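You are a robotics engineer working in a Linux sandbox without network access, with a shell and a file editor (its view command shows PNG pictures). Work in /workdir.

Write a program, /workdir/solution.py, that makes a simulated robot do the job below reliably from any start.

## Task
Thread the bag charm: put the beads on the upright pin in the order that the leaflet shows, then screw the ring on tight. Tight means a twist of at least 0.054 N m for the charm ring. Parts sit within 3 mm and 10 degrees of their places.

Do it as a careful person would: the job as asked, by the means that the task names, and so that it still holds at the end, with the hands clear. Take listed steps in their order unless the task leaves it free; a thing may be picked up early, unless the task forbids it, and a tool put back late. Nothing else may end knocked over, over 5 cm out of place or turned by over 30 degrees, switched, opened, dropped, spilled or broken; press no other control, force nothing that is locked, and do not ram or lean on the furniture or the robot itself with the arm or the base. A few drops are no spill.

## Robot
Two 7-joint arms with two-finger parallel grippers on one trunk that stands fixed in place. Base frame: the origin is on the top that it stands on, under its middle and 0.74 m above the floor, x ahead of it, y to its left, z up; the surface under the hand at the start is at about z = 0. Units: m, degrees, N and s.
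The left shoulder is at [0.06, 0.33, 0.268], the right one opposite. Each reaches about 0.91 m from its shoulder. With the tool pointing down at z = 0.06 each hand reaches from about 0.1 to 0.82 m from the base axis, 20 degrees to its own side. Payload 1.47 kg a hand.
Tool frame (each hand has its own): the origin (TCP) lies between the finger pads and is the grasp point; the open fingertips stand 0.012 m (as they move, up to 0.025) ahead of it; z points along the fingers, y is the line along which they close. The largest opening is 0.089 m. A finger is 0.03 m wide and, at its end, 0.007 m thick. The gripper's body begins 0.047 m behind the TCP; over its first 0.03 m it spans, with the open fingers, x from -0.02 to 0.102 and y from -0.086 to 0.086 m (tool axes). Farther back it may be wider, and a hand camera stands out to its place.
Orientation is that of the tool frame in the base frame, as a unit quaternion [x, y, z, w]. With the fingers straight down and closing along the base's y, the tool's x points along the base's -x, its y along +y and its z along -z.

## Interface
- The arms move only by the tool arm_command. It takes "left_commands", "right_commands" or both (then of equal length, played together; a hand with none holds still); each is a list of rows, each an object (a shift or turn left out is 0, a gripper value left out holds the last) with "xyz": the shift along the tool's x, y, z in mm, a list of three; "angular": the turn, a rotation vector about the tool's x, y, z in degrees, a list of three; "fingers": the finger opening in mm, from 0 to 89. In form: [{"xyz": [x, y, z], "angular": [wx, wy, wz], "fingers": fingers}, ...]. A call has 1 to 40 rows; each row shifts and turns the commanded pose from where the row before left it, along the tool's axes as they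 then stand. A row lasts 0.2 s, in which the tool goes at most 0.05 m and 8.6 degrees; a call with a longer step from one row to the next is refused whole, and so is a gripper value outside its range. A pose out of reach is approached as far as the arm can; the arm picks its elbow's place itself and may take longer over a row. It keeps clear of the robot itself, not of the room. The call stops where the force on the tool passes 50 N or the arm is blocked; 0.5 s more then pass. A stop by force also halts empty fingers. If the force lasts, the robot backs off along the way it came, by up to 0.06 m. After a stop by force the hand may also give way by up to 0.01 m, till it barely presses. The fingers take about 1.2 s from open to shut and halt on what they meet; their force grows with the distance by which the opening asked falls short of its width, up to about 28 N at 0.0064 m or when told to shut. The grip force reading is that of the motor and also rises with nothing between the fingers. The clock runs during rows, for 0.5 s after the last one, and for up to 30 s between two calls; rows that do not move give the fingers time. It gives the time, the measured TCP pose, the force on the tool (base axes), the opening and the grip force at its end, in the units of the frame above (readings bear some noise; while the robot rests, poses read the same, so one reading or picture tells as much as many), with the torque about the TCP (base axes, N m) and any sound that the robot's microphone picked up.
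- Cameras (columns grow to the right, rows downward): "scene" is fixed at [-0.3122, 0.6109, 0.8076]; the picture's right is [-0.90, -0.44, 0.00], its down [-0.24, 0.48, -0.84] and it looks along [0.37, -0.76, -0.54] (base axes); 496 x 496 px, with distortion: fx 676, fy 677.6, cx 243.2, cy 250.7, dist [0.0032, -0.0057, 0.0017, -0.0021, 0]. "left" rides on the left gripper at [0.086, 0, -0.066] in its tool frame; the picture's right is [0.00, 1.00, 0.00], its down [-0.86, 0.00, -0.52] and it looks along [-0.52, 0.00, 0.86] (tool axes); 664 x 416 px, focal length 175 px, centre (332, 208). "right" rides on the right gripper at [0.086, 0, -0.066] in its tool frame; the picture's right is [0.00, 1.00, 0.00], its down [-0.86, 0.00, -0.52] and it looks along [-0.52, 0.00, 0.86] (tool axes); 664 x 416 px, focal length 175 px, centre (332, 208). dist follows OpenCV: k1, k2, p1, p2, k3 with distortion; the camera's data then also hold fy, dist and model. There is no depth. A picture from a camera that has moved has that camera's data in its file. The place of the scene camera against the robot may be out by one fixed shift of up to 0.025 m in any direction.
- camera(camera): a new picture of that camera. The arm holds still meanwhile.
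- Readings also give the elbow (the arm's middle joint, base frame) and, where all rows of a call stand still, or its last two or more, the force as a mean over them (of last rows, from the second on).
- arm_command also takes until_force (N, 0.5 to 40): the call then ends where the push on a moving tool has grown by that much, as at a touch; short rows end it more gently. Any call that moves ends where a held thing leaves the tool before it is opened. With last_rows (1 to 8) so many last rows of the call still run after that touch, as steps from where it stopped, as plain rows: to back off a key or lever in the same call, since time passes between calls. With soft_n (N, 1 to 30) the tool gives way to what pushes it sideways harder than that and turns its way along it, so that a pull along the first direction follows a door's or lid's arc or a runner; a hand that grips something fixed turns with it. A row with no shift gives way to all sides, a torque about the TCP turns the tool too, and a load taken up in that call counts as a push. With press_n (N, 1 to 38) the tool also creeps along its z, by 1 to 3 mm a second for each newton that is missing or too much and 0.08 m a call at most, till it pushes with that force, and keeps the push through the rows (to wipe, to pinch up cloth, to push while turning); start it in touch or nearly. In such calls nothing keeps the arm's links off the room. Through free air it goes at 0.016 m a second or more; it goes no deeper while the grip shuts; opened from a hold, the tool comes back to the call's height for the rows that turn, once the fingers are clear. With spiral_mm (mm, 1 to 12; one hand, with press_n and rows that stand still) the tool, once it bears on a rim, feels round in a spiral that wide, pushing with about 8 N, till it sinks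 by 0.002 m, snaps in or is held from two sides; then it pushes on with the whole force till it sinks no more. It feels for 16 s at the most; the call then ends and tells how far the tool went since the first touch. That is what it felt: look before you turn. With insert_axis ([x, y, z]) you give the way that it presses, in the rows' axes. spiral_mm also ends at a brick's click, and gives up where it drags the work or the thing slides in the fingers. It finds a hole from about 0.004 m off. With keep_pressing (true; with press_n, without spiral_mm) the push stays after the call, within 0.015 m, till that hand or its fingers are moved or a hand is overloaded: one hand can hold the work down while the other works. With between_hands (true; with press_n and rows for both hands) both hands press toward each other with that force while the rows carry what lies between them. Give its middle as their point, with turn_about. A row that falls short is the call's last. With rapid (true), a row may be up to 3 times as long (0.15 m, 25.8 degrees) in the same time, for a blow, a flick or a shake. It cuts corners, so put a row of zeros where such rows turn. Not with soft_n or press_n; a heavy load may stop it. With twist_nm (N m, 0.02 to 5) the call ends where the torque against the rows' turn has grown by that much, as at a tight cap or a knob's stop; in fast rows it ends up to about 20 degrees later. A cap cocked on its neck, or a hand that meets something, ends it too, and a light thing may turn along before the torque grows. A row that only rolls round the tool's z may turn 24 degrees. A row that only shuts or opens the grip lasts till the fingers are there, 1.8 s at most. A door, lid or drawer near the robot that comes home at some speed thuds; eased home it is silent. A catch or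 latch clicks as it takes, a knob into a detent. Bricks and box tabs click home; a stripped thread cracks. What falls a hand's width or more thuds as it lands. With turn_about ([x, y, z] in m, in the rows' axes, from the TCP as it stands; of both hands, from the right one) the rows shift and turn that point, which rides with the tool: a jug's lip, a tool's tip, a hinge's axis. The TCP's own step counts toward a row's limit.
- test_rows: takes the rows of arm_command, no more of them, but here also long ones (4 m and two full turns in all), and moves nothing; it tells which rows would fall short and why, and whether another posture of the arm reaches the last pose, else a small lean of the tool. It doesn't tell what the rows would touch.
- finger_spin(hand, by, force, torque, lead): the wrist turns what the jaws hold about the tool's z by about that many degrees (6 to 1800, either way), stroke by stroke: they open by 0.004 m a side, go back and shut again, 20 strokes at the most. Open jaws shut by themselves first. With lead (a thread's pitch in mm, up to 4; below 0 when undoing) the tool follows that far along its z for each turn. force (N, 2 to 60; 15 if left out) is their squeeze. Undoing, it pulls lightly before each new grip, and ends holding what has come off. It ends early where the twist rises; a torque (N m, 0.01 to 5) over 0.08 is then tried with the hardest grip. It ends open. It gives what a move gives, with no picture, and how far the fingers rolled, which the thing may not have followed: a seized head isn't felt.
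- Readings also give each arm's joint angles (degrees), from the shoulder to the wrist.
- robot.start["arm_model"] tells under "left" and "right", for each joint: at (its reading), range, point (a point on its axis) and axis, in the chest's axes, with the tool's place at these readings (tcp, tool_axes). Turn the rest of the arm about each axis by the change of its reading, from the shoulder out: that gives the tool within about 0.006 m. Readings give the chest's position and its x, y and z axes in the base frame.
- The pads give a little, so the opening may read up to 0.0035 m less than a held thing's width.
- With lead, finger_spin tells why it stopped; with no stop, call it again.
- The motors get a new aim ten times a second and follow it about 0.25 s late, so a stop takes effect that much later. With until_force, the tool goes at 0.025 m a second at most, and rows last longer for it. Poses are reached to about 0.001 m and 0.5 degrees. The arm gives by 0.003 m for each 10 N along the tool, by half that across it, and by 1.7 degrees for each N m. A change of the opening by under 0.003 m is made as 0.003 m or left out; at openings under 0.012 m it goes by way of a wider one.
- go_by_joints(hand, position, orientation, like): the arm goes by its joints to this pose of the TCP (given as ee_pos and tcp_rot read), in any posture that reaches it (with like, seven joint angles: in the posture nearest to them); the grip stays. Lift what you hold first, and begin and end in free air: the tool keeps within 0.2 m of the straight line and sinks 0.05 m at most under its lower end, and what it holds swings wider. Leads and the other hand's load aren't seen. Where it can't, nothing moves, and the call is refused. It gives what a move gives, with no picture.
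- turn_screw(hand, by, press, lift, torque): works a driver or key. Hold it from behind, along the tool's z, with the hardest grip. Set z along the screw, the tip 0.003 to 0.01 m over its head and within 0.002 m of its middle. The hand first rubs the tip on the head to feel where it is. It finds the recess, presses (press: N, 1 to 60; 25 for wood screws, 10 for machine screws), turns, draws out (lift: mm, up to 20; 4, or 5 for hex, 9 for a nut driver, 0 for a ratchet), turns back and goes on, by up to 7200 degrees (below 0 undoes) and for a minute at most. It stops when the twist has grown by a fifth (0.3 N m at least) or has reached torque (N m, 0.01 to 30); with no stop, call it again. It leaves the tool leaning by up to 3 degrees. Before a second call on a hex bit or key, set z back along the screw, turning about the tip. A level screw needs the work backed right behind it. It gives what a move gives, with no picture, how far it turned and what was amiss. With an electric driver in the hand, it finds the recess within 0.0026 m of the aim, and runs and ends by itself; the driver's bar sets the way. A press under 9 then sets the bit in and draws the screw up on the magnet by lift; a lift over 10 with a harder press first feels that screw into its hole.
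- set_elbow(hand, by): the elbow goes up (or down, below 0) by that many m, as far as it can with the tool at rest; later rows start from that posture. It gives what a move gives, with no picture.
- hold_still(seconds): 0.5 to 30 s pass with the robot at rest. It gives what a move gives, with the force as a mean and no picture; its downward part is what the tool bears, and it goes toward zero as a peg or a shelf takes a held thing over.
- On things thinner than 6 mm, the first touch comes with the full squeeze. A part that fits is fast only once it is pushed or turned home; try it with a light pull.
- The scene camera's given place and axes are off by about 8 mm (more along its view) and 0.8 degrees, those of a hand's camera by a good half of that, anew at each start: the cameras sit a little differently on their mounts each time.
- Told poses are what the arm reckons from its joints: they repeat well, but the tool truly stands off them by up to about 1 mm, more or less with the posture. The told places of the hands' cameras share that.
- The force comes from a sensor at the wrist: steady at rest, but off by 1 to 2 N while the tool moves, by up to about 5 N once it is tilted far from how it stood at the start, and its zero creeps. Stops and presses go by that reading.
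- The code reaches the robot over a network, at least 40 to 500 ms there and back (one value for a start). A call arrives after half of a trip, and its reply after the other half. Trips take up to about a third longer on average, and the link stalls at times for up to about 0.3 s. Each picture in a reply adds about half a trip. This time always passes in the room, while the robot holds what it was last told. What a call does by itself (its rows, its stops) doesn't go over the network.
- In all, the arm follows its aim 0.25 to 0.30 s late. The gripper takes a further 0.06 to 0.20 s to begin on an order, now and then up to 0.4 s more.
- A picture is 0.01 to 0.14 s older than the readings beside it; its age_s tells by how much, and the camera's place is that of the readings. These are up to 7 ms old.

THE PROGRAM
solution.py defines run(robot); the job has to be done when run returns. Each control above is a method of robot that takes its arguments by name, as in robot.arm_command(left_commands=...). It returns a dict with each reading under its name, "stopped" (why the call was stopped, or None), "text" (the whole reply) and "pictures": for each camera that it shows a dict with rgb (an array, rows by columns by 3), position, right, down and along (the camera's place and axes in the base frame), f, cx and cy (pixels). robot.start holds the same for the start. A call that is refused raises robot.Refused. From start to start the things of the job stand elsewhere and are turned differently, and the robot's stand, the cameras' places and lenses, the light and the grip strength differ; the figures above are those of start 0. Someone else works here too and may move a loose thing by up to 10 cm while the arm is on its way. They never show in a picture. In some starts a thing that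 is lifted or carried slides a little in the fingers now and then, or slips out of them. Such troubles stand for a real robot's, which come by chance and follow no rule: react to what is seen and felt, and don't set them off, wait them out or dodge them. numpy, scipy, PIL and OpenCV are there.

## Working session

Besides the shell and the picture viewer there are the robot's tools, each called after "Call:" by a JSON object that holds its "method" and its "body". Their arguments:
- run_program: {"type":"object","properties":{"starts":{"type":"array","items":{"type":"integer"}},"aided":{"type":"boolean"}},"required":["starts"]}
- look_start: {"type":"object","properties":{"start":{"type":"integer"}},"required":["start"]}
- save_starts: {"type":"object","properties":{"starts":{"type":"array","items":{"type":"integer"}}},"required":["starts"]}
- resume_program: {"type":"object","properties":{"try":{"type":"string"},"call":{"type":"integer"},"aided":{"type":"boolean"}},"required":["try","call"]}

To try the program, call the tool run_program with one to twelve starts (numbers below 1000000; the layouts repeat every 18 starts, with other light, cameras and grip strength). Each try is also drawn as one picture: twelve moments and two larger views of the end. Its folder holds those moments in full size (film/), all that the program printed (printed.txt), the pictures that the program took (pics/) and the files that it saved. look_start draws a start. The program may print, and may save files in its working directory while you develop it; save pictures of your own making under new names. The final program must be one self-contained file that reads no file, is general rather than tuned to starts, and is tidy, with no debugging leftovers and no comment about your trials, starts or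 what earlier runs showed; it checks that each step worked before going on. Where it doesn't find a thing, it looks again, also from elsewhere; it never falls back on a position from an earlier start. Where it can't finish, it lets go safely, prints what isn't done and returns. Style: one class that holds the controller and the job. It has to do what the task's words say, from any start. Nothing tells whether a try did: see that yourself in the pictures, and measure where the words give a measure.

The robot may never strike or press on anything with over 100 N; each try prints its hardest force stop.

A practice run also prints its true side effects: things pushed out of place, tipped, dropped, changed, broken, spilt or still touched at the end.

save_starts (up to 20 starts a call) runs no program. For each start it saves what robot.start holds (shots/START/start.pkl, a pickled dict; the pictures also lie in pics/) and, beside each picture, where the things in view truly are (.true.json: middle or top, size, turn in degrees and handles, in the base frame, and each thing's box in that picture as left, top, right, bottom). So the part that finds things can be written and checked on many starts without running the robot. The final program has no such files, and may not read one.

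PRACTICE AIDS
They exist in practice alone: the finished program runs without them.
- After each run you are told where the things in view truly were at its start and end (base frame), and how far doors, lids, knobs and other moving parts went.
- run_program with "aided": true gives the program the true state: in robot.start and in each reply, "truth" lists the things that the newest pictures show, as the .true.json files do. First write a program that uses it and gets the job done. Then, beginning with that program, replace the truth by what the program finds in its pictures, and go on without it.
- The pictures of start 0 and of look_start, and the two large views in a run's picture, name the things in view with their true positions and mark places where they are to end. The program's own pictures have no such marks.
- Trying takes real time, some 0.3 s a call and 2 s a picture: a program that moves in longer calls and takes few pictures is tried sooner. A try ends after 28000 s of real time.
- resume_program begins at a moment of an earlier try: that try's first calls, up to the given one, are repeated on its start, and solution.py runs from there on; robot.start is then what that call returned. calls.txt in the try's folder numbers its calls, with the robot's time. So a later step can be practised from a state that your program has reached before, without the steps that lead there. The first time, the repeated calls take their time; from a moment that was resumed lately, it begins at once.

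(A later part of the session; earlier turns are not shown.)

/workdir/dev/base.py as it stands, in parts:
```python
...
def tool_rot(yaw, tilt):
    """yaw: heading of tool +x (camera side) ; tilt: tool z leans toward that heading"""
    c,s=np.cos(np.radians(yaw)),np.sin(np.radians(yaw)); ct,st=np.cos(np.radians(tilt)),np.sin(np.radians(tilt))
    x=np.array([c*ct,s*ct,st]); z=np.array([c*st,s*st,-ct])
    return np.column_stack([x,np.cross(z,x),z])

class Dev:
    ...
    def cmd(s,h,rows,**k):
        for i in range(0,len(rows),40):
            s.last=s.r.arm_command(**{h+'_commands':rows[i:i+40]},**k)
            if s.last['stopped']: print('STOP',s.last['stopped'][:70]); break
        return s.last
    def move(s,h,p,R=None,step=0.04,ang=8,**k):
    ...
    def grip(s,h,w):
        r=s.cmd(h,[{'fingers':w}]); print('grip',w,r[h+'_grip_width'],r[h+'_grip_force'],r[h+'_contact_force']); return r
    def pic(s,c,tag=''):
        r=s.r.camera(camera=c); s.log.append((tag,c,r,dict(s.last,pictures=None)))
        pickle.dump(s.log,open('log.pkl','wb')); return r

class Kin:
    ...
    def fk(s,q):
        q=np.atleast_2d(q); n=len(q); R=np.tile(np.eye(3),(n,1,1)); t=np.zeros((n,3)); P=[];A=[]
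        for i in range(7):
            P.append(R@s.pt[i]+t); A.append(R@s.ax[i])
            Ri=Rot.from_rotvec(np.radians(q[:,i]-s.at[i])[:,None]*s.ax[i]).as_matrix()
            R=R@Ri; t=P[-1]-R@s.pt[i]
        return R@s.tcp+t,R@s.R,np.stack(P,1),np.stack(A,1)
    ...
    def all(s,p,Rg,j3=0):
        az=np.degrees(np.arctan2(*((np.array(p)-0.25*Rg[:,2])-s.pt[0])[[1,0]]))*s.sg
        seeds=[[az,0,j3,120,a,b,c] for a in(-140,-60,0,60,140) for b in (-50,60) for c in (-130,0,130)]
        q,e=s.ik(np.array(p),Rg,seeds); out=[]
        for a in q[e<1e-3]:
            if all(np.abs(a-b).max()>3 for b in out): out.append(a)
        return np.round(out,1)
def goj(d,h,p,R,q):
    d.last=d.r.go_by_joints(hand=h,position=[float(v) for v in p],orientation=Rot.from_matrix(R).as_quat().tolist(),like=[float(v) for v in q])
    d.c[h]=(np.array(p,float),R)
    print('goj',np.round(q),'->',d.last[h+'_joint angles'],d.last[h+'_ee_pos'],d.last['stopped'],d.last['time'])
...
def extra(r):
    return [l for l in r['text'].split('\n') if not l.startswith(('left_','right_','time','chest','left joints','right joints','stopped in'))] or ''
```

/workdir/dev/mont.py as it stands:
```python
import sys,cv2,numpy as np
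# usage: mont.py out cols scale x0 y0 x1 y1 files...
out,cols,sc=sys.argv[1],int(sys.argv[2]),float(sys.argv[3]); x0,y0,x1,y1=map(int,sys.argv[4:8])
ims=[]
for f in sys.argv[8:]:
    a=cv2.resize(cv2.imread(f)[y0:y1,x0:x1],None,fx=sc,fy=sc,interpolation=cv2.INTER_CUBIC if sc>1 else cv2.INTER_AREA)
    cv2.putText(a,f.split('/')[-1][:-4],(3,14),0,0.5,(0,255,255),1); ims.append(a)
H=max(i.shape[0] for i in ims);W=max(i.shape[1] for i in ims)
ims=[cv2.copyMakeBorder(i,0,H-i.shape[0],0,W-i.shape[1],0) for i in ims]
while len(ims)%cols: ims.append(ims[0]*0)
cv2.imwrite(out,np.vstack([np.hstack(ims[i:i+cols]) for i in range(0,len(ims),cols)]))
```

Call:
{"method": "run_program", "body": {"starts": [1], "aided": true}}

```text
start 1: the program ran to its end; ended at 339 s after 204 calls; force stops 0; side effects: none; picture: runs/008_start1/film.png
truly, at the start (base frame, m): gold flat bead middle [0.447, 0.186, 0.01], turned 63.0 degrees; teal round bead middle [0.633, 0.342, 0.013], turned 51.0 degrees; white round bead middle [0.398, 0.214, 0.013], turned 59.0 degrees; pink square bead middle [0.587, 0.468, 0.013], turned 44.0 degrees; purple round bead middle [0.486, 0.218, 0.013], turned 45.0 degrees; white round bead middle [0.603, 0.394, 0.013], turned 45.0 degrees; red round bead middle [0.398, 0.274, 0.013], turned 49.0 degrees; gold flat bead middle [0.65, 0.382, 0.01], turned 47.0 degrees; charm ring middle [0.56, 0.412, 0.022], turned 43.0 degrees; bag charm leaflet middle [0.334, 0.491, 0.133], turned 40.0 degrees; charm pin middle [0.504, 0.33, 0.073], turned 45.0 degrees; nail buffer block middle [0.338, -0.083, 0.045], turned 45.0 degrees; black round bead middle [0.448, 0.245, 0.013], turned 45.0 degrees; pink polish bottle middle [0.288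, -0.132, 0.035], turned 45.0 degrees; yellow square bead middle [0.624, 0.422, 0.013], turned 45.0 degrees
truly, at the end (base frame, m): gold flat bead middle [0.504, 0.33, 0.037], turned 62.0 degrees; teal round bead middle [0.504, 0.33, 0.075], turned 53.0 degrees; white round bead middle [0.398, 0.214, 0.013], turned 59.0 degrees; pink square bead middle [0.504, 0.33, 0.062], turned 0.0 degrees; purple round bead middle [0.505, 0.33, 0.048], turned 47.0 degrees; white round bead middle [0.603, 0.394, 0.013], turned 45.0 degrees; red round bead middle [0.398, 0.274, 0.013], turned 49.0 degrees; gold flat bead middle [0.65, 0.382, 0.01], turned 47.0 degrees; charm ring middle [0.411, 0.376, 0.005], turned -123.0 degrees; charm pin middle [0.504, 0.33, 0.073], turned 45.0 degrees; black round bead middle [0.448, 0.245, 0.013], turned 45.0 degrees; yellow square bead middle [0.624, 0.422, 0.013], turned 45.0 degrees; bag charm leaflet middle [0.334, 0.491, 0.133], turned 40.0 degrees; mascara carton middle [0.716, 0.585, 0.009], turned 48.0 degrees; powder compact middle [0.801, 0.5, 0.009], turned 45.0 degrees; nail buffer block middle [0.338, -0.083, 0.045], turned 45.0 degrees
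truly, parts that move: pink gift box inner wall turns from 90 (shut) to 0 (open) degrees: -0 at the start, -0 to -0 on the way, -0 at the end
 0.14]
[-0.04, 0.06, -0.01] -86.3 0.0 
   T charm ring [0.411, 0.376, 0.005] -123.0 104 [-0.006, 0.016]
   T charm pin [0.504, 0.33, 0.073] 45.0 0 [0.006, 0.14]
[-0.03, 0.06, 0.0] -89.3 0.0 
   T charm ring [0.411, 0.376, 0.005] -123.0 104 [-0.006, 0.016]
   T charm pin [0.504, 0.33, 0.073] 45.0 0 [0.006, 0.14]
[-0.01, 0.03, 0.0] -92.3 0.0 
   T charm ring [0.411, 0.376, 0.005] -123.0 104 [-0.006, 0.016]
   T charm pin [0.504, 0.33, 0.073] 45.0 0 [0.006, 0.14]
[-0.02, 0.04, -0.01] -95.3 0.0 
   T charm ring [0.411, 0.376, 0.005] -123.0 104 [-0.006, 0.016]
   T charm pin [0.504, 0.33, 0.073] 45.0 0 [0.006, 0.14]
[-0.03, 0.03, -0.01] -98.3 0.0 
   T charm ring [0.411, 0.376, 0.005] -123.0 104 [-0.006, 0.016]
   T charm pin [0.504, 0.33, 0.073] 45.0 0 [0.006, 0.14]
[-0.03, 0.05, -0.01] -101.4 0.0 
   T charm ring [0.411, 0.376, 0.005] -123.0 104 [-0.006, 0.016]
   T charm pin [0.504, 0.33, 0.073] 45.0 0 [0.006, 0.14]
[-0.04, 0.03, 0.01] -104.1 0.0 
   T charm ring [0.411, 0.376, 0.005] -123.0 104 [-0.006, 0.016]
   T charm pin [0.504, 0.33, 0.073] 45.0 0 [0.006, 0.14]
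[-0.02, 0.04, -0.01] -107.2 0.0 
   T charm ring [0.411, 0.376, 0.005] -123.0 104 [-0.006, 0.016]
   T charm pin [0.504, 0.33, 0.073] 45.0 0 [0.006, 0.14]
[-0.01, 0.03, -0.01] -110.2 0.0 
   T charm ring [0.411, 0.376, 0.005] -123.0 104 [-0.006, 0.016]
   T charm pin [0.504, 0.33, 0.073] 45.0 0 [0.006, 0.14]
[0.0, 0.05, 0.0] -113.2 0.0 
   T charm ring [0.411, 0.376, 0.005] -123.0 104 [-0.006, 0.016]
   T charm pin [0.504, 0.33, 0.073] 45.0 0 [0.006, 0.14]
[-0.02, 0.04, -0.01] -116.3 0.0 
   T charm ring [0.411, 0.376, 0.005] -123.0 104 [-0.006, 0.016]
   T charm pin [0.504, 0.33, 0.073] 45.0 0 [0.006, 0.14]
[-0.03, 0.02, -0.01] -119.1 0.0 
   T charm ring [0.411, 0.376, 0.005] -123.0 104 [-0.006, 0.016]
   T charm pin [0.504, 0.33, 0.073] 45.0 0 [0.006, 0.14]
[-0.01, 0.04, 0.0] -122.1 0.0 
   T charm ring [0.411, 0.376, 0.005] -123.0 104 [-0.006, 0.016]
   T charm pin [0.504, 0.33, 0.073] 45.0 0 [0.006, 0.14]
[0.0, 0.03, -0.01] -125.0 0.0 
   T charm ring [0.411, 0.376, 0.005] -123.0 104 [-0.006, 0.016]
   T charm pin [0.504, 0.33, 0.073] 45.0 0 [0.006, 0.14]
[-0.01, 0.03, -0.01] -128.0 0.0 
   T charm ring [0.411, 0.376, 0.005] -123.0 104 [-0.006, 0.016]
   T charm pin [0.504, 0.33, 0.073] 45.0 0 [0.006, 0.14]
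[-0.01, 0.04, 0.0] -131.3 0.0 
grip 40 0.04 0.1 [0.3, 0.0, 0.1]
   T charm ring [0.411, 0.376, 0.005] -123.0 104 [-0.006, 0.016]
   T charm pin [0.504, 0.33, 0.073] 45.0 0 [0.006, 0.14]
```

```bash
cd /workdir/runs/008_start1; cat printed.txt | grep -v "0.65, 0.382" | grep -v "^grip 40" | cut -c1-170; cd pics;  python3 ../../../dev/mont.py /workdir/pics/a.png 6 4 302 225 362 285 $(ls *left.png | tail -n +2 | head -24)
```

```text
move [0.37 0.45 0.42] err [-0.1 -0.8  0.1] [0.2, 0.2, -0.3] 0.0888 [-59. -29.  26. 109.  12.  97. 145.] t 1.1 
goj [ 34.  10.   0.  89. -33. 103. 123.] -> [33.1, 10.7, 1.5, 88.9, -33.4, 103.6, 123.4] [0.5, 0.1997, 0.3498] None 3.9
grip 30 0.0295 0.1 [-1.1, -0.3, 0.0]
move [0.447  0.1813 0.1952] err [ 0.1 -0.7 -0.2] [-1.1, -0.4, 0.0] 0.0295 [ 34.  10.   4. 114. -31.  85. 139.] t 7.4 
move [0.447  0.1813 0.0552] err [-0.1 -0.   0.4] [-1.0, -0.4, 0.5] 0.0295 [ 34.  24.   3. 119. -35.  68. 149.] t 9.0 
STOP stopped in row 23 (left hand): the force on the tool changed by as muc
move [0.447  0.1813 0.0292] err [0.2 0.5 5.7] [-1.5, -0.1, 0.5] 0.0295 [ 34.  26.   2. 120. -36.  66. 151.] t 14.7 
move [0.447  0.1813 0.0364] err [-0.1  0.8 -0.2] [-1.3, -0.3, 0.1] 0.0295 [ 34.  26.   2. 120. -36.  66. 151.] t 15.7 
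grip 0 0.0136 25.2 [-1.4, -0.1, 0.2]
   T gold flat bead [0.447, 0.186, 0.01] 62.0 0 [0.006, 0.014]
move [0.447  0.1813 0.1952] err [-0.4  1.   0.3] [-1.2, 0.2, -0.1] 0.0136 [ 35.   9.   3. 114. -31.  84. 139.] t 19.5 
move [0.504  0.3253 0.1922] err [-0.4  1.1  0.1] [-1.2, -0.5, 0.3] 0.0136 [ 24.   6.  -6. 121. -39.  72. 127.] t 21.1 
move [0.504  0.3253 0.1742] err [-0.3  1.  -0.6] [-1.2, -0.3, 0.2] 0.0136 [ 24.   8.  -6. 122. -40.  70. 128.] t 22.0 
   T gold flat bead [0.504, 0.33, 0.147] 61.0 0 [0.143, 0.151]
   T charm pin [0.504, 0.33, 0.073] 45.0 0 [0.006, 0.14]
move [0.504  0.3253 0.1502] err [0.2 0.8 0.6] [-1.2, -0.2, 0.2] 0.0136 [ 23.  10.  -6. 123. -40.  67. 130.] t 28.1 
   T gold flat bead [0.504, 0.33, 0.125] 61.0 0 [0.121, 0.129]
   T charm pin [0.504, 0.33, 0.073] 45.0 0 [0.006, 0.14]
STOP stopped in row 22 (left hand): the force on the tool changed by as muc
move [0.504  0.3253 0.0622] err [-0.4  0.7  0.8] [-1.3, -0.2, 0.6] 0.0136 [ 23.  20.  -7. 125. -44.  57. 138.] t 34.2 
   T gold flat bead [0.504, 0.329, 0.037] 61.0 0 [0.033, 0.041]
   T charm pin [0.504, 0.33, 0.073] 45.0 0 [0.006, 0.14]
grip 30 0.0295 0.0 [-1.2, -0.3, 0.1]
move [0.504  0.3253 0.2   ] err [-0.9  0.5 -0.5] [-1.3, -0.3, -0.2] 0.0295 [ 24.   5.  -6. 120. -39.  73. 126.] t 37.7 
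move [0.486  0.2133 0.1952] err [-0.4  0.4  0.1] [-1.2, -0.1, 0.2] 0.0295 [ 31.  12.   1. 112. -34.  82. 135.] t 39.0 
move [0.486  0.2133 0.0552] err [ 0.3  0.7 -0.2] [-1.0, -0.5, 0.1] 0.0295 [ 31.  26.  -0. 117. -37.  66. 145.] t 40.6 
STOP stopped in row 22 (left hand): the force on the tool changed by as muc
move [0.486  0.2133 0.0292] err [-0.4  1.9  5.7] [-1.3, -0.3, 0.6] 0.0295 [ 31.  28.  -0. 117. -38.  64. 146.] t 46.2 
move [0.486  0.2133 0.0364] err [-0.2  2.1 -0.5] [-1.1, -0.3, 0.0] 0.0295 [ 31.  28.  -0. 117. -38.  64. 146.] t 47.2 
grip 0 0.0153 25.2 [-1.2, -0.3, 0.2]
   T purple round bead [0.485, 0.218, 0.013] 46.0 0 [0.006, 0.02]
move [0.486  0.2133 0.1952] err [-0.6  2.5  0. ] [-1.2, -0.3, 0.1] 0.0153 [ 32.  12.   0. 112. -33.  82. 134.] t 51.0 
move [0.504  0.3253 0.1922] err [ 0.2  1.8 -0.3] [-1.1, -0.4, 0.1] 0.0153 [ 24.   6.  -6. 121. -39.  72. 127.] t 52.4 
move [0.504  0.3253 0.1742] err [-0.4  1.9 -0.5] [-1.2, -0.3, 0.0] 0.0153 [ 24.   8.  -6. 122. -40.  70. 128.] t 53.5 
   T purple round bead [0.504, 0.331, 0.15] 46.0 0 [0.143, 0.157]
   T charm pin [0.504, 0.33, 0.073] 45.0 0 [0.006, 0.14]
move [0.504  0.3253 0.1502] err [-0.3  1.8  1. ] [-1.2, -0.3, 0.0] 0.0153 [ 23.  10.  -6. 123. -40.  67. 130.] t 59.6 
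   T purple round bead [0.504, 0.33, 0.127] 46.0 0 [0.12, 0.135]
   T charm pin [0.504, 0.33, 0.073] 45.0 0 [0.006, 0.14]
STOP stopped in row 22 (left hand): the force on the tool changed by as muc
move [0.504  0.3253 0.0622] err [0.3 1.4 9.3] [-1.2, -0.4, 0.5] 0.0153 [ 23.  19.  -7. 125. -44.  58. 137.] t 65.0 
   T purple round bead [0.504, 0.33, 0.048] 47.0 1 [0.041, 0.055]
   T charm pin [0.504, 0.33, 0.073] 45.0 0 [0.006, 0.14]
grip 30 0.0304 0.1 [-1.2, -0.2, 0.0]
move [0.504  0.3253 0.2   ] err [-0.6  1.1 -0.3] [-1.6, -0.2, -0.2] 0.0304 [ 24.   5.  -6. 120. -39.  73. 126.] t 68.3 
move [0.5902 0.4646 0.1952] err [-0.2  1.5 -0.6] [-1.6, -0.8, -0.5] 0.0304 [  9.  40. -16.  72. -20.  96. 131.] t 70.3 
move [0.5902 0.4646 0.0552] err [0.3 2.  0.4] [-1.4, -1.1, 0.1] 0.0304 [  8.  49. -15.  79. -19.  80. 137.] t 71.9 
STOP stopped in row 23 (left hand): the force on the tool changed by as muc
move [0.5902 0.4646 0.0292] err [-0.7  2.8  5.7] [-1.7, -1.0, 0.4] 0.0304 [  8.  51. -15.  79. -18.  78. 137.] t 77.6 
move [0.5902 0.4646 0.0364] err [-0.8  2.6 -0.4] [-1.6, -0.9, -0.3] 0.0304 [  8.  51. -15.  79. -18.  78. 137.] t 78.5 
grip 0 0.0127 24.6 [-1.5, -0.8, -0.2]
   T pink square bead [0.588, 0.468, 0.013] 43.0 0 [0.006, 0.019]
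move [0.5902 0.4646 0.1952] err [-1.4  2.2 -0.7] [-1.7, -1.1, -0.9] 0.0127 [ 10.  40. -18.  72. -19.  95. 130.] t 82.3 
move [0.504  0.3253 0.1922] err [-1.1  2.3 -0.7] [-1.1, -0.3, -0.1] 0.0127 [ 27.   6.  -9. 121. -39.  72. 127.] t 84.2 
move [0.504  0.3253 0.1742] err [-1.1  2.2 -0.6] [-1.1, -0.4, 0.1] 0.0127 [ 27.   8.  -9. 122. -40.  70. 128.] t 85.2 
   T pink square bead [0.503, 0.33, 0.149] -1.0 0 [0.143, 0.156]
   T charm pin [0.504, 0.33, 0.073] 45.0 0 [0.006, 0.14]
move [0.504  0.3253 0.1502] err [-1.2  2.1 -0.1] [-1.1, -0.3, 0.0] 0.0127 [ 26.  10.  -9. 124. -40.  67. 130.] t 91.3 
   T pink square bead [0.503, 0.329, 0.126] -1.0 0 [0.119, 0.133]
   T charm pin [0.504, 0.33, 0.073] 45.0 0 [0.006, 0.14]
STOP stopped in row 18 (left hand): the force on the tool changed by as muc
move [0.504  0.3253 0.0622] err [-0.6  2.4 23.7] [-1.0, 0.0, 0.9] 0.0127 [ 26.  17. -10. 125. -42.  59. 136.] t 96.0 
   T pink square bead [0.503, 0.329, 0.062] -1.0 0 [0.055, 0.068]
   T charm pin [0.504, 0.33, 0.073] 45.0 1 [0.006, 0.14]
grip 30 0.03 0.0 [-1.1, -0.2, 0.1]
move [0.504  0.3253 0.2   ] err [-1.2  2.5  0.4] [-1.0, -0.3, -0.1] 0.03 [ 27.   5.  -9. 121. -39.  73. 126.] t 99.3 
move [0.633  0.3373 0.1952] err [-1.2  1.8 -0.9] [-1.3, -0.2, 0.1] 0.03 [ 22.  28. -11.  92. -36.  74. 116.] t 100.8 
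move [0.633  0.3373 0.0552] err [-1.   1.4  1. ] [-1.0, -0.2, -0.1] 0.03 [ 21.  40. -11.  96. -37.  60. 126.] t 103.2 
STOP stopped in row 25 (left hand): the force on the tool changed by as muc
move [0.633  0.3373 0.0292] err [-1.   3.   5.8] [-1.6, -0.3, 0.8] 0.03 [ 21.  42. -12.  95. -38.  59. 127.] t 109.2 
move [0.633  0.3373 0.0365] err [-1.   3.2 -0.7] [-1.2, -0.2, 0.0] 0.03 [ 21.  42. -12.  96. -38.  59. 127.] t 110.9 
grip 0 0.0148 24.8 [-1.2, -0.3, 0.1]
   T teal round bead [0.632, 0.342, 0.013] 53.0 0 [0.006, 0.02]
move [0.633  0.3373 0.1952] err [-1.4  3.3 -1. ] [-1.2, -0.1, -0.3] 0.0148 [ 23.  28. -12.  92. -35.  74. 116.] t 114.7 
move [0.504  0.3253 0.1922] err [-0.6  2.8 -1.1] [-1.1, -0.2, 0.1] 0.0148 [ 28.   6. -10. 121. -39.  72. 127.] t 116.5 
move [0.504  0.3253 0.1742] err [-1.1  2.5 -0.9] [-1.2, -0.4, 0.0] 0.0148 [ 28.   8. -10. 122. -39.  70. 128.] t 117.4 
   T teal round bead [0.503, 0.33, 0.151] 53.0 0 [0.143, 0.158]
   T charm pin [0.504, 0.33, 0.073] 45.0 0 [0.006, 0.14]
move [0.504  0.3253 0.1502] err [-0.8  2.3  0.1] [-1.1, -0.3, 0.0] 0.0148 [ 28.  10. -10. 123. -40.  67. 130.] t 123.6 
   T teal round bead [0.503, 0.329, 0.127] 53.0 0 [0.12, 0.134]
   T charm pin [0.504, 0.33, 0.073] 45.0 0 [0.006, 0.14]
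STOP stopped in row 15 (left hand): the force on the tool changed by as muc
move [0.504  0.3253 0.0622] err [-0.7  2.9 35.6] [-0.9, -0.2, 1.1] 0.0148 [ 27.  16. -11. 125. -42.  60. 134.] t 127.7 
   T teal round bead [0.503, 0.33, 0.075] 53.0 0 [0.068, 0.082]
   T charm pin [0.504, 0.33, 0.073] 45.0 1 [0.006, 0.14]
grip 30 0.03 0.0 [-1.1, -0.2, 0.0]
move [0.504  0.3253 0.2   ] err [-0.9  2.5  0.1] [-1.2, -0.4, 0.0] 0.03 [ 28.   5. -10. 121. -39.  73. 126.] t 130.9 
move [0.56  0.412 0.2  ] err [-1.2  2.7 -0.5] [0.3, -0.1, 0.0] 0.03 [ 10.   9. -21. 112.   4.  60.  31.] t 133.3 
move [0.56  0.412 0.07 ] err [-1.   2.8 -0.4] [0.1, -0.1, -0.1] 0.03 [  8.  21. -18. 120.   9.  41.  27.] t 135.0 
move [0.56  0.412 0.045] err [-0.9  3.6  0. ] [0.2, 0.0, 0.2] 0.03 [  7.  24. -17. 120.  11.  38.  26.] t 136.0 
grip 0 0.0036 22.8 [0.2, -0.1, -0.1]
move [0.56  0.412 0.21 ] err [-1.5  2.5 -0.8] [0.4, 0.0, -1.0] 0.0036 [  9.   8. -20. 110.   3.  62.  31.] t 139.3 
move [0.504 0.33  0.21 ] err [-0.9  2.2 -0.5] [0.8, 0.1, -0.3] 0.0036 [ 13.  -4. -13. 124.  -1.  60. -20.] t 141.9 
move [0.504 0.33  0.185] err [-0.3  3.3  0.6] [0.3, 0.1, -0.1] 0.0036 [ 13.  -2. -13. 127.  -0.  56. -20.] t 142.8 
STOP stopped in row 10 (left hand): the force on the tool changed by as muc
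move [0.504 0.33  0.165] err [-0.4  3.  13.4] [0.1, 0.0, 0.4] 0.0036 [ 13.  -2. -13. 127.  -0.  54. -20.] t 145.6 
   T charm ring [0.411, 0.376, 0.005] -123.0 104 [-0.006, 0.016]
   T charm pin [0.504, 0.33, 0.073] 45.0 0 [0.006, 0.14]
grip 0 0.0 20.2 [0.2, 0.0, 0.0]
[0.5034, 0.333, 0.1775] [0.1, -0.1, 0.0] [0.03, 0.03, 0.01] -109.9 
   T charm ring [0.411, 0.376, 0.005] -123.0 104 [-0.006, 0.016]
   T charm pin [0.504, 0.33, 0.073] 45.0 0 [0.006, 0.14]
grip 0 0.0 20.6 [0.0, 0.1, -0.1]
[0.5032, 0.333, 0.1779] [-0.1, 0.1, 0.0] [-0.02, 0.01, 0.0] -110.1 
grip 0 0.0 20.1 [0.2, 0.0, 0.0]
[0.5031, 0.3329, 0.1782] [0.2, 0.0, 0.0] [0.0, 0.04, 0.0] -110.2 
grip 0 0.0 20.6 [0.1, -0.1, -0.2]
[0.5029, 0.3331, 0.1782] [0.2, 0.1, -0.2] [-0.01, 0.02, 0.0] -110.3 
grip 0 0.0 20.3 [0.3, 0.1, -0.1]
[0.5029, 0.3333, 0.1784] [0.2, 0.1, -0.3] [-0.01, 0.02, -0.01] -110.3 
   T charm ring [0.411, 0.376, 0.005] -123.0 104 [-0.006, 0.016]
   T charm pin [0.504, 0.33, 0.073] 45.0 0 [0.006, 0.14]
grip 0 0.0 20.4 [0.2, -0.1, -0.2]
[0.5029, 0.3332, 0.1785] [0.3, -0.1, -0.1] [0.02, 0.04, 0.0] -110.4 
grip 0 0.0 20.2 [0.2, 0.0, -0.1]
[0.5032, 0.3332, 0.1776] [0.2, -0.1, -0.2] [0.01, 0.04, -0.01] -110.3 
grip 0 0.0 20.8 [0.2, 0.0, -0.3]
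[0.5035, 0.333, 0.178] [0.1, 0.0, -0.1] [-0.01, 0.03, 0.0] -110.2 
grip 0 0.0 20.5 [0.2, -0.1, -0.1]
[0.5034, 0.3332, 0.178] [0.7, 0.2, -0.1] [-0.02, 0.07, 0.0] -110.3 
   T charm ring [0.411, 0.376, 0.005] -123.0 104 [-0.006, 0.016]
   T charm pin [0.504, 0.33, 0.073] 45.0 0 [0.006, 0.14]
grip 0 0.0 20.1 [0.4, 0.1, -0.1]
[0.5029, 0.3328, 0.1782] [0.3, 0.0, -0.1] [-0.01, 0.06, -0.01] -110.0 
grip 0 0.0 20.2 [0.4, 0.1, -0.1]
[0.5035, 0.3324, 0.1781] [0.4, 0.0, -0.2] [0.0, 0.06, -0.01] -110.0 
grip 0 0.0 20.3 [0.4, -0.2, -0.2]
[0.5032, 0.3325, 0.1781] [0.2, 0.0, 0.0] [-0.01, 0.03, -0.01] -110.2 
grip 0 0.0 20.1 [0.3, 0.1, 0.0]
[0.5031, 0.3327, 0.1782] [0.3, 0.0, 0.0] [-0.01, 0.06, 0.0] -110.1 
   T charm ring [0.411, 0.376, 0.005] -123.0 104 [-0.006, 0.016]
   T charm pin [0.504, 0.33, 0.073] 45.0 0 [0.006, 0.14]
grip 0 0.0 20.5 [0.4, 0.1, 0.0]
[0.5032, 0.3326, 0.178] [0.4, -0.1, 0.1] [0.01, 0.06, -0.01] -110.2 
grip 0 0.0 20.3 [0.4, 0.1, 0.1]
[0.503, 0.3334, 0.1782] [0.3, 0.0, 0.1] [-0.02, 0.03, -0.01] -110.2 
grip 0 0.0 20.6 [0.4, 0.0, 0.0]
[0.5031, 0.3332, 0.1783] [0.3, 0.1, 0.0] [-0.02, 0.05, -0.02] -110.3 
grip 0 0.0 21.1 [0.5, 0.1, 0.1]
[0.5034, 0.3334, 0.1781] [0.3, 0.2, 0.1] [-0.03, 0.04, 0.0] -110.4 
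   T charm ring [0.411, 0.376, 0.005] -123.0 104 [-0.006, 0.016]
   T charm pin [0.504, 0.33, 0.073] 45.0 0 [0.006, 0.14]
grip 0 0.0 20.0 [0.3, 0.2, 0.1]
[0.5032, 0.3331, 0.1778] [0.3, 0.2, 0.0] [-0.04, 0.04, -0.01] -110.6 
grip 0 0.0 20.3 [0.3, 0.1, 0.1]
[0.5032, 0.333, 0.1779] [0.4, 0.2, 0.1] [-0.03, 0.05, 0.0] -110.3 
grip 0 0.0 20.5 [0.4, 0.1, 0.2]
STOP stopped in row 8 (left hand): the torque grew by the amount asked; the
[0.503, 0.3329, 0.178] [0.4, -0.1, 0.2] [0.01, 0.04, -0.01] -83.5 
   T charm ring [0.411, 0.376, 0.005] -123.0 104 [-0.006, 0.016]
   T charm pin [0.504, 0.33, 0.073] 45.0 0 [0.006, 0.14]
[-0.04, 0.06, -0.01] -86.3 0.0 
   T charm ring [0.411, 0.376, 0.005] -123.0 104 [-0.006, 0.016]
   T charm pin [0.504, 0.33, 0.073] 45.0 0 [0.006, 0.14]
[-0.03, 0.06, 0.0] -89.3 0.0 
   T charm ring [0.411, 0.376, 0.005] -123.0 104 [-0.006, 0.016]
   T charm pin [0.504, 0.33, 0.073] 45.0 0 [0.006, 0.14]
[-0.01, 0.03, 0.0] -92.3 0.0 
   T charm ring [0.411, 0.376, 0.005] -123.0 104 [-0.006, 0.016]
   T charm pin [0.504, 0.33, 0.073] 45.0 0 [0.006, 0.14]
[-0.02, 0.04, -0.01] -95.3 0.0 
   T charm ring [0.411, 0.376, 0.005] -123.0 104 [-0.006, 0.016]
   T charm pin [0.504, 0.33, 0.073] 45.0 0 [0.006, 0.14]
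[-0.03, 0.03, -0.01] -98.3 0.0 
   T charm ring [0.411, 0.376, 0.005] -123.0 104 [-0.006, 0.016]
   T charm pin [0.504, 0.33, 0.073] 45.0 0 [0.006, 0.14]
[-0.03, 0.05, -0.01] -101.4 0.0 
   T charm ring [0.411, 0.376, 0.005] -123.0 104 [-0.006, 0.016]
   T charm pin [0.504, 0.33, 0.073] 45.0 0 [0.006, 0.14]
[-0.04, 0.03, 0.01] -104.1 0.0 
   T charm ring [0.411, 0.376, 0.005] -123.0 104 [-0.006, 0.016]
   T charm pin [0.504, 0.33, 0.073] 45.0 0 [0.006, 0.14]
[-0.02, 0.04, -0.01] -107.2 0.0 
   T charm ring [0.411, 0.376, 0.005] -123.0 104 [-0.006, 0.016]
   T charm pin [0.504, 0.33, 0.073] 45.0 0 [0.006, 0.14]
[-0.01, 0.03, -0.01] -110.2 0.0 
   T charm ring [0.411, 0.376, 0.005] -123.0 104 [-0.006, 0.016]
   T charm pin [0.504, 0.33, 0.073] 45.0 0 [0.006, 0.14]
[0.0, 0.05, 0.0] -113.2 0.0 
   T charm ring [0.411, 0.376, 0.005] -123.0 104 [-0.006, 0.016]
   T charm pin [0.504, 0.33, 0.073] 45.0 0 [0.006, 0.14]
[-0.02, 0.04, -0.01] -116.3 0.0 
   T charm ring [0.411, 0.376, 0.005] -123.0 104 [-0.006, 0.016]
   T charm pin [0.504, 0.33, 0.073] 45.0 0 [0.006, 0.14]
[-0.03, 0.02, -0.01] -119.1 0.0 
   T charm ring [0.411, 0.376, 0.005] -123.0 104 [-0.006, 0.016]
   T charm pin [0.504, 0.33, 0.073] 45.0 0 [0.006, 0.14]
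[-0.01, 0.04, 0.0] -122.1 0.0 
   T charm ring [0.411, 0.376, 0.005] -123.0 104 [-0.006, 0.016]
   T charm pin [0.504, 0.33, 0.073] 45.0 0 [0.006, 0.14]
[0.0, 0.03, -0.01] -125.0 0.0 
   T charm ring [0.411, 0.376, 0.005] -123.0 104 [-0.006, 0.016]
   T charm pin [0.504, 0.33, 0.073] 45.0 0 [0.006, 0.14]
[-0.01, 0.03, -0.01] -128.0 0.0 
   T charm ring [0.411, 0.376, 0.005] -123.0 104 [-0.006, 0.016]
   T charm pin [0.504, 0.33, 0.073] 45.0 0 [0.006, 0.14]
[-0.01, 0.04, 0.0] -131.3 0.0 
   T charm ring [0.411, 0.376, 0.005] -123.0 104 [-0.006, 0.016]
   T charm pin [0.504, 0.33, 0.073] 45.0 0 [0.006, 0.14]
```

View /workdir/pics/a.png

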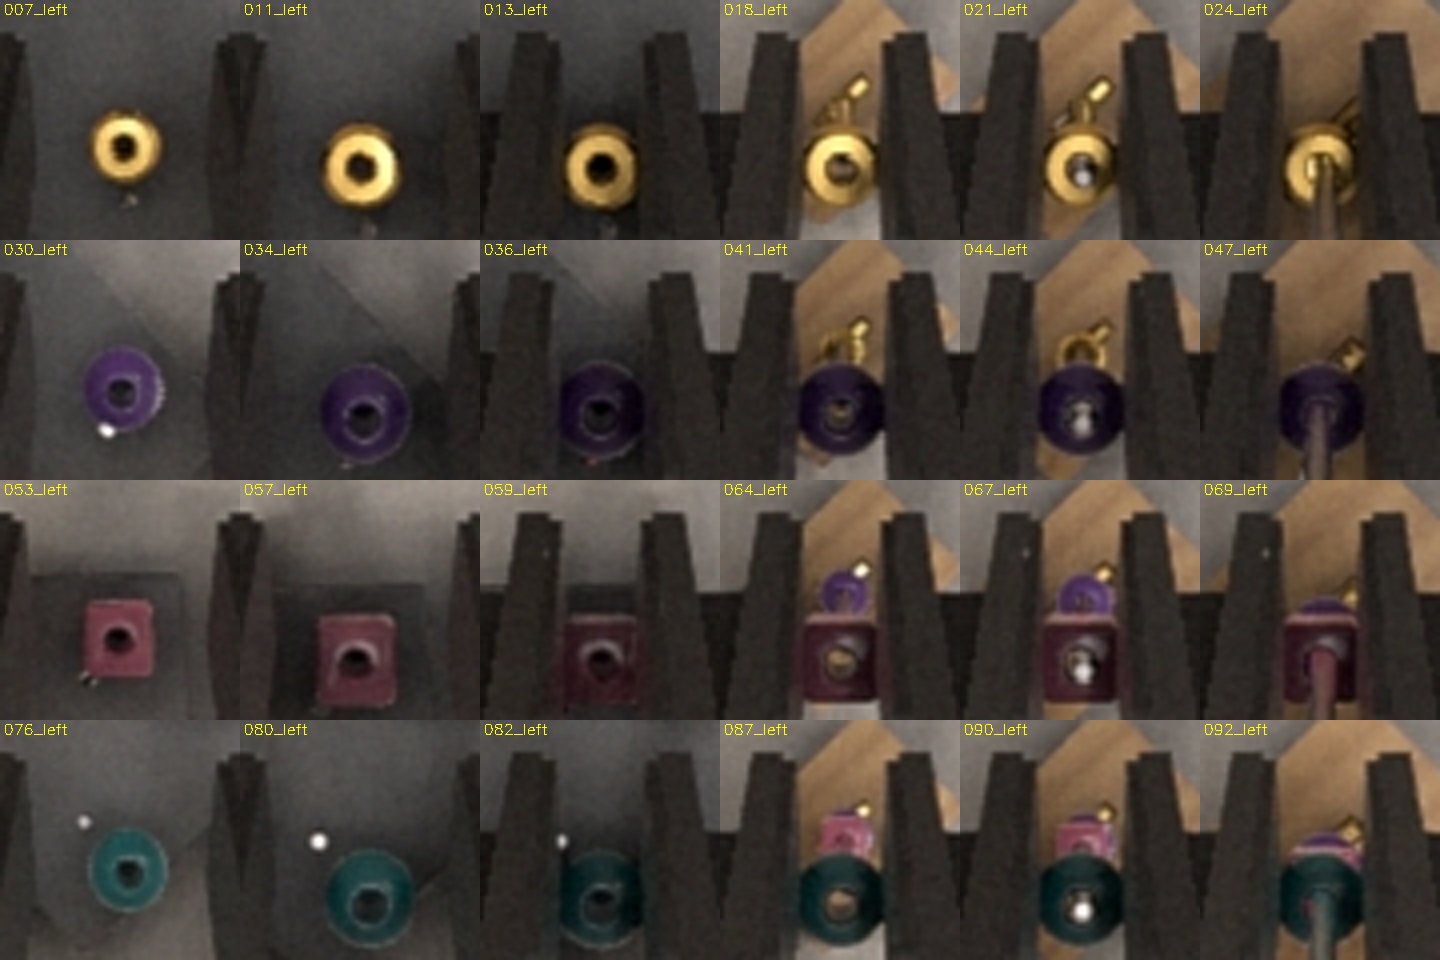

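```bash
cd /workdir; cat > dev/e7.py <<'E'
def run(robot):
    d=Dev(robot); h='right'; k=Kin(robot.start,h); Z=np.array([0,0,1.]); rng=np.random.default_rng(int(robot.start['left_ee_pos'][2]*1e4))
    d.grip(h,30); data=[]; base=np.array([0.06,-0.33,0]); az=-70; u=np.array([np.cos(np.radians(az)),np.sin(np.radians(az)),0])
    for n in range(130):
        t=rng.choice([0,0,25,40,40]); rel=rng.uniform(-180,180) if t==0 else 180+rng.uniform(-100,100)
        z=rng.choice([0.035,0.06,0.1,0.14,0.17,0.19,0.22]); R=tool_rot(az+rel,t); p=base+u*0.23+Z*z
        qs=[q for q in k.all(p,R,rng.uniform(-50,50)) if q[5]<0 or rng.random()<0.3]
        if not qs: continue
        q=qs[rng.integers(len(qs))]
        try: d.last=robot.go_by_joints(hand=h,position=p.tolist(),orientation=Rot.from_matrix(R).as_quat().tolist(),like=q.tolist())
        except robot.Refused as e: data.append(('refused',q,str(e))); continue
        q0=d.last[h+'_joint angles']
        r=d.cmd(h,[{'xyz':(-R.T@u*4.5).tolist()}]*40)
        data.append(('ok',q,q0,r[h+'_joint angles'],extra(r),r['stopped'],t,rel,z,r[h+'_ee_pos']))
    pickle.dump(data,open('coll.pkl','wb'))
E
cat dev/base.py dev/e7.py > solution.py
```

```text
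(no output)
```

Call:
{"method": "run_program", "body": {"starts": [1,13], "aided": true}}

```text
start 1: the program ran to its end; ended at 1018 s after 200 calls; force stops 0; side effects: none; picture: runs/009_start1/film.png
truly, at the start (base frame, m): gold flat bead middle [0.447, 0.186, 0.01], turned 63.0 degrees; teal round bead middle [0.633, 0.342, 0.013], turned 51.0 degrees; white round bead middle [0.398, 0.214, 0.013], turned 59.0 degrees; pink square bead middle [0.587, 0.468, 0.013], turned 44.0 degrees; purple round bead middle [0.486, 0.218, 0.013], turned 45.0 degrees; white round bead middle [0.603, 0.394, 0.013], turned 45.0 degrees; red round bead middle [0.398, 0.274, 0.013], turned 49.0 degrees; gold flat bead middle [0.65, 0.382, 0.01], turned 47.0 degrees; charm ring middle [0.56, 0.412, 0.022], turned 43.0 degrees; bag charm leaflet middle [0.334, 0.491, 0.133], turned 40.0 degrees; charm pin middle [0.504, 0.33, 0.073], turned 45.0 degrees; nail buffer block middle [0.338, -0.083, 0.045], turned 45.0 degrees; black round bead middle [0.448, 0.245, 0.013], turned 45.0 degrees; pink polish bottle middle [0.288, -0.132, 0.035], turned 45.0 degrees; yellow square bead middle [0.624, 0.422, 0.013], turned 45.0 degrees
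truly, at the end (base frame, m): gold flat bead middle [0.447, 0.186, 0.01], turned 63.0 degrees; teal round bead middle [0.633, 0.342, 0.013], turned 51.0 degrees; white round bead middle [0.398, 0.214, 0.013], turned 59.0 degrees; pink square bead middle [0.587, 0.468, 0.013], turned 44.0 degrees; purple round bead middle [0.486, 0.218, 0.013], turned 45.0 degrees; white round bead middle [0.603, 0.394, 0.013], turned 45.0 degrees; red round bead middle [0.398, 0.274, 0.013], turned 49.0 degrees; gold flat bead middle [0.65, 0.382, 0.01], turned 47.0 degrees; charm ring middle [0.56, 0.412, 0.022], turned 43.0 degrees; bag charm leaflet middle [0.334, 0.491, 0.133], turned 40.0 degrees; remover bottle middle [-0.157, -0.578, 0.05], turned 45.0 degrees; charm pin middle [0.504, 0.33, 0.073], turned 45.0 degrees; pink polish bottle middle [0.288, -0.132, 0.035], turned 45.0 degrees; black round bead middle [0.448, 0.245, 0.013], turned 45.0 degrees; yellow square bead middle [0.624, 0.422, 0.013], turned 45.0 degrees
grip 30 0.0295 0.1 [0.0, 0.1, 0.0]

start 13: the program ran to its end; ended at 997 s after 196 calls; force stops 0; side effects: none; picture: runs/009_start13/film.png
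truly, at the start (base frame, m): gold flat bead middle [0.382, 0.221, 0.01], turned 45.0 degrees; teal round bead middle [0.62, 0.342, 0.013], turned 50.0 degrees; white round bead middle [0.424, 0.22, 0.013], turned 38.0 degrees; pink square bead middle [0.578, 0.461, 0.013], turned 45.0 degrees; purple round bead middle [0.465, 0.205, 0.013], turned 37.0 degrees; white round bead middle [0.584, 0.376, 0.013], turned 51.0 degrees; red round bead middle [0.396, 0.266, 0.013], turned 46.0 degrees; gold flat bead middle [0.651, 0.377, 0.01], turned 27.0 degrees; charm ring middle [0.567, 0.421, 0.022], turned 51.0 degrees; bag charm leaflet middle [0.292, 0.514, 0.133], turned 38.0 degrees; charm pin middle [0.504, 0.33, 0.073], turned 45.0 degrees; nail buffer block middle [0.338, -0.083, 0.045], turned 45.0 degrees; pink polish bottle middle [0.288, -0.132, 0.035], turned 45.0 degrees; black round bead middle [0.448, 0.245, 0.013], turned 45.0 degrees; yellow square bead middle [0.624, 0.422, 0.013], turned 45.0 degrees
truly, at the end (base frame, m): gold flat bead middle [0.382, 0.221, 0.01], turned 45.0 degrees; teal round bead middle [0.62, 0.342, 0.013], turned 50.0 degrees; white round bead middle [0.424, 0.22, 0.013], turned 38.0 degrees; pink square bead middle [0.578, 0.461, 0.013], turned 45.0 degrees; purple round bead middle [0.465, 0.205, 0.013], turned 37.0 degrees; white round bead middle [0.584, 0.376, 0.013], turned 51.0 degrees; red round bead middle [0.396, 0.266, 0.013], turned 46.0 degrees; gold flat bead middle [0.651, 0.377, 0.01], turned 27.0 degrees; charm ring middle [0.567, 0.421, 0.022], turned 51.0 degrees; bag charm leaflet middle [0.292, 0.514, 0.133], turned 38.0 degrees; red polish bottle middle [-0.107, -0.529, 0.035], turned 45.0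 degrees; remover bottle middle [-0.157, -0.578, 0.05], turned 45.0 degrees; charm pin middle [0.504, 0.33, 0.073], turned 45.0 degrees; pink polish bottle middle [0.288, -0.132, 0.035], turned 45.0 degrees; black round bead middle [0.448, 0.245, 0.013], turned 45.0 degrees; yellow square bead middle [0.624, 0.422, 0.013], turned 45.0 degrees
grip 30 0.03 0.0 [0.0, -0.1, 0.0]
STOP stopped in row 28 (right hand): the arm was blocked (arm near the robo
```

```bash
cd /workdir; ls runs; python3 - <<'E'
import pickle,glob,numpy as np,collections,re
D=sum([pickle.load(open(f,'rb')) for f in glob.glob('runs/*/coll.pkl')],[])
print(collections.Counter(x[2][:150] for x in D if x[0]=='refused'))
ok=[x for x in D if x[0]=='ok']
def why(x):
    m=re.search(r'\(row \d+: ([^;]*)',str(x[4])); return m.group(1)[:40] if m else str(x[4])[:40]
print(collections.Counter((why(x),str(x[5])[:50]) for x in ok))
for x in sorted(ok,key=lambda x:(x[6],x[8],x[7])):
    if (x[6]==0 and x[8] in(0.17,0.19)) or (x[6]==40 and x[8] in (0.035,0.19)):
        print(x[6],x[8],int(x[7]),'r=%.3f'%np.hypot(x[9][0]-.06,x[9][1]+.33),'j3',int(x[1][2]),int(x[2][2]),list(map(int,x[3])),why(x)[-18:])
E
```

```text
002_start1
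003_start1
004_start1
005_start1
006_start5
007_start1
008_start1
009_start1
009_start13
Counter({'it found no way there; nothing moved': 18})
Counter({("the arm would meet the robot's body", 'None'): 180, ('joint 2, 4 at its end (1 is at the shoul', 'None'): 4, ('', 'None'): 1, ("['stops so far: 1']", 'stopped in row 28 (right hand): the arm was blocke'): 1, ('joint 4 at its end (1 is at the shoulder', 'None'): 1, ("['stops so far: 1']", 'None'): 1})
0 0.17 -149 r=0.154 j3 -47 -48 [-18, -38, -31, 155, 157, -59, 6] t the robot's body
0 0.17 -136 r=0.126 j3 -50 -50 [-19, -44, -26, 160, 158, -62, -2] t the robot's body
0 0.17 -129 r=0.121 j3 -44 -45 [-54, -37, -8, 159, 173, -58, -38] t the robot's body
0 0.17 -117 r=0.129 j3 -25 -28 [-40, -37, -17, 158, 167, -58, -40] t the robot's body
0 0.17 -97 r=0.125 j3 -21 -23 [6, -58, -36, 163, 147, -72, -16] t the robot's body
0 0.17 -89 r=0.136 j3 40 37 [-106, -37, 21, 157, -164, -58, -117] t the robot's body
0 0.17 -73 r=0.128 j3 -33 -31 [-44, -91, -19, 175, -19, 95, 97] t the robot's body
0 0.17 14 r=0.127 j3 30 27 [-91, -90, 17, 175, 17, 94, -34] t the robot's body
0 0.17 90 r=0.130 j3 28 27 [-96, -36, 15, 158, -169, -58, 69] t the robot's body
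0 0.17 123 r=0.127 j3 29 24 [-56, -88, -11, 176, -11, 92, -110] t the robot's body
0 0.17 158 r=0.190 j3 23 25 [-98, -23, 21, 148, -169, -53, 5] t the robot's body
0 0.19 -122 r=0.127 j3 -16 -16 [-52, -38, -9, 156, 173, -61, -44] t the robot's body
0 0.19 6 r=0.135 j3 -34 -47 [-9, -48, -31, 157, 155, -68, -139] t the robot's body
0 0.19 33 r=0.120 j3 17 16 [-88, -39, 9, 156, -173, -62, 132] t the robot's body
0 0.19 41 r=0.121 j3 47 47 [-86, -39, 9, 156, -173, -62, 126] t the robot's body
0 0.19 84 r=0.126 j3 36 34 [-86, -38, 8, 156, -173, -61, 83] t the robot's body
0 0.19 149 r=0.184 j3 32 30 [-99, -26, 20, 146, -169, -58, 13] t the robot's body
40 0.035 96 r=0.118 j3 18 13 [-133, 24, 7, 152, -157, -41, 6] t the robot's body
40 0.035 117 r=0.103 j3 44 44 [-160, 39, 57, 149, 162, -44, 49] t the robot's body
40 0.035 119 r=0.103 j3 -48 -48 [-61, 39, -55, 153, -134, -59, -34] t the robot's body
40 0.035 149 r=0.103 j3 27 27 [-92, -10, 5, 169, 10, 60, -175] t the robot's body
40 0.035 159 r=0.102 j3 3 -2 [-73, 28, -11, 143, -168, -49, -5] t the robot's body
40 0.035 162 r=0.100 j3 7 4 [-176, 20, 89, 166, -18, 59, -155] 
40 0.035 169 r=0.100 j3 48 46 [-117, 38, 48, 144, 156, -53, 35] t the robot's body
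40 0.035 193 r=0.103 j3 -21 -22 [-30, 33, -35, 142, -165, -50, -24] t the robot's body
40 0.035 198 r=0.103 j3 27 26 [-81, 30, 28, 143, 161, -51, 16] t the robot's body
40 0.035 216 r=0.103 j3 -4 -3 [-48, 27, 2, 144, 168, -48, 0] t the robot's body
40 0.035 235 r=0.103 j3 -10 -7 [-29, 26, -2, 147, 165, -45, -4] t the robot's body
40 0.035 239 r=0.107 j3 21 16 [-58, -15, 24, 173, -12, 57, 164] t the robot's body
40 0.035 242 r=0.109 j3 4 5 [-37, 25, 10, 149, 156, -46, 3] t the robot's body
40 0.035 249 r=0.120 j3 40 39 [-69, -19, 41, 174, -9, 54, 155] t the robot's body
40 0.035 261 r=0.132 j3 -2 -1 [-21, 24, 4, 151, 150, -44, 0] t the robot's body
40 0.19 99 r=0.113 j3 -17 -20 [-93, -57, -24, 167, 8, 95, -132] t the robot's body
40 0.19 102 r=0.108 j3 43 35 [-109, -9, -9, 153, -162, -72, 18] t the robot's body
40 0.19 118 r=0.100 j3 4 0 [-100, -6, -8, 150, -166, -73, 14] t the robot's body
40 0.19 143 r=0.102 j3 31 23 [-93, -40, 0, 159, 9, 100, -168] t the robot's body
40 0.19 146 r=0.097 j3 -20 -23 [8, 12, -105, 147, -166, -77, -6] t the robot's body
40 0.19 156 r=0.103 j3 -14 -18 [-67, -39, -15, 157, 1, 99, -162] t the robot's body
40 0.19 185 r=0.096 j3 -32 -33 [22, 13, -95, 145, -174, -76, -16] t the robot's body
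40 0.19 204 r=0.102 j3 -5 -7 [-48, 0, -6, 144, 174, -75, -5] t the robot's body
40 0.19 251 r=0.102 j3 26 23 [-53, -9, 28, 152, 165, -72, -20] t the robot's body
40 0.19 271 r=0.117 j3 -34 -20 [38, -18, -45, 157, 152, -77, -6] t the robot's body
```

```bash
cd /workdir; cat > dev/e8.py <<'E'
import re
def first(r):
    m=re.search(r'\(row (\d+): ([^;]*)',r['text']); return (int(m.group(1)),m.group(2)[-25:]) if m else (41,'')
def run(robot):
    d=Dev(robot); h='right'; k=Kin(robot.start,h); Z=np.array([0,0,1.])
    d.grip(h,24); base=np.array([0.06,-0.33,0]); az=-62; u=np.array([np.cos(np.radians(az)),np.sin(np.radians(az)),0])
    g=np.array([-0.015,0,0.0245])
    for t,rel,j3 in [(40,160,0),(45,160,0),(50,160,0),(55,160,0),(60,160,0),(50,140,0),(50,120,0),(50,180,-25),(55,180,-25)]:
        R=tool_rot(az+rel,t); p=base+u*0.16+Z*0.1
        if t==40: goj(d,h,p+Z*0.1+u*0.05,R,[q for q in k.all(p+Z*0.1+u*0.05,R,-15) if q[5]<0][0])
        d.move(h,p,R)
        out=[]
        for z in (0.007,0.02,0.04,0.08):
            p1=base+u*0.11+Z*z-R@g
            n,w=first(robot.test_rows(right_commands=[{'xyz':(R.T@(p1-p)*1000).tolist()}]+[{'xyz':(-R.T@u*1.5).tolist()}]*39))
            out.append((z,round(110-1.5*(n-2),1),w))
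        print('##',t,rel,out)
    d.move(h,base+u*0.25+Z*0.2)
    q=[-160,-15,0,121,0,74,0]; p,R=k.fk(q)[:2]; goj(d,h,p[0],R[0],q)
    h='left'; k=Kin(robot.start,h); pin=np.array([0.176,-0.29,0.14])
    d.grip(h,32); d.move(h,[0.388,-0.048,0.4]); R=tool_rot(19,0); p=np.array([0.2,-0.15,0.35]); goj(d,h,p,R,k.all(p,R)[0])
    d.move(h,[0.2,-0.15,0.22]); d.move(h,pin+Z*0.07); d.move(h,pin+Z*0.035); d.pic('scene'); d.pic(h)
    for w in (32,4):
        d.grip(h,w)
        for s in (1,-1): print('##',w,s,first(robot.test_rows(left_commands=[{'angular':[0,0,4*s]}]*40)))
        for a in (0,-45,45,90):
            Q=R@Rot.from_euler('z',a,degrees=True).as_matrix()
            print('##',a,first(robot.test_rows(left_commands=[{'angular':[0,0,a]}]+[{'xyz':(Q.T@[-0.945,-0.326,0]).tolist()}]*39)))
E
cat dev/base.py dev/e8.py > solution.py
```

```text
(no output)
```

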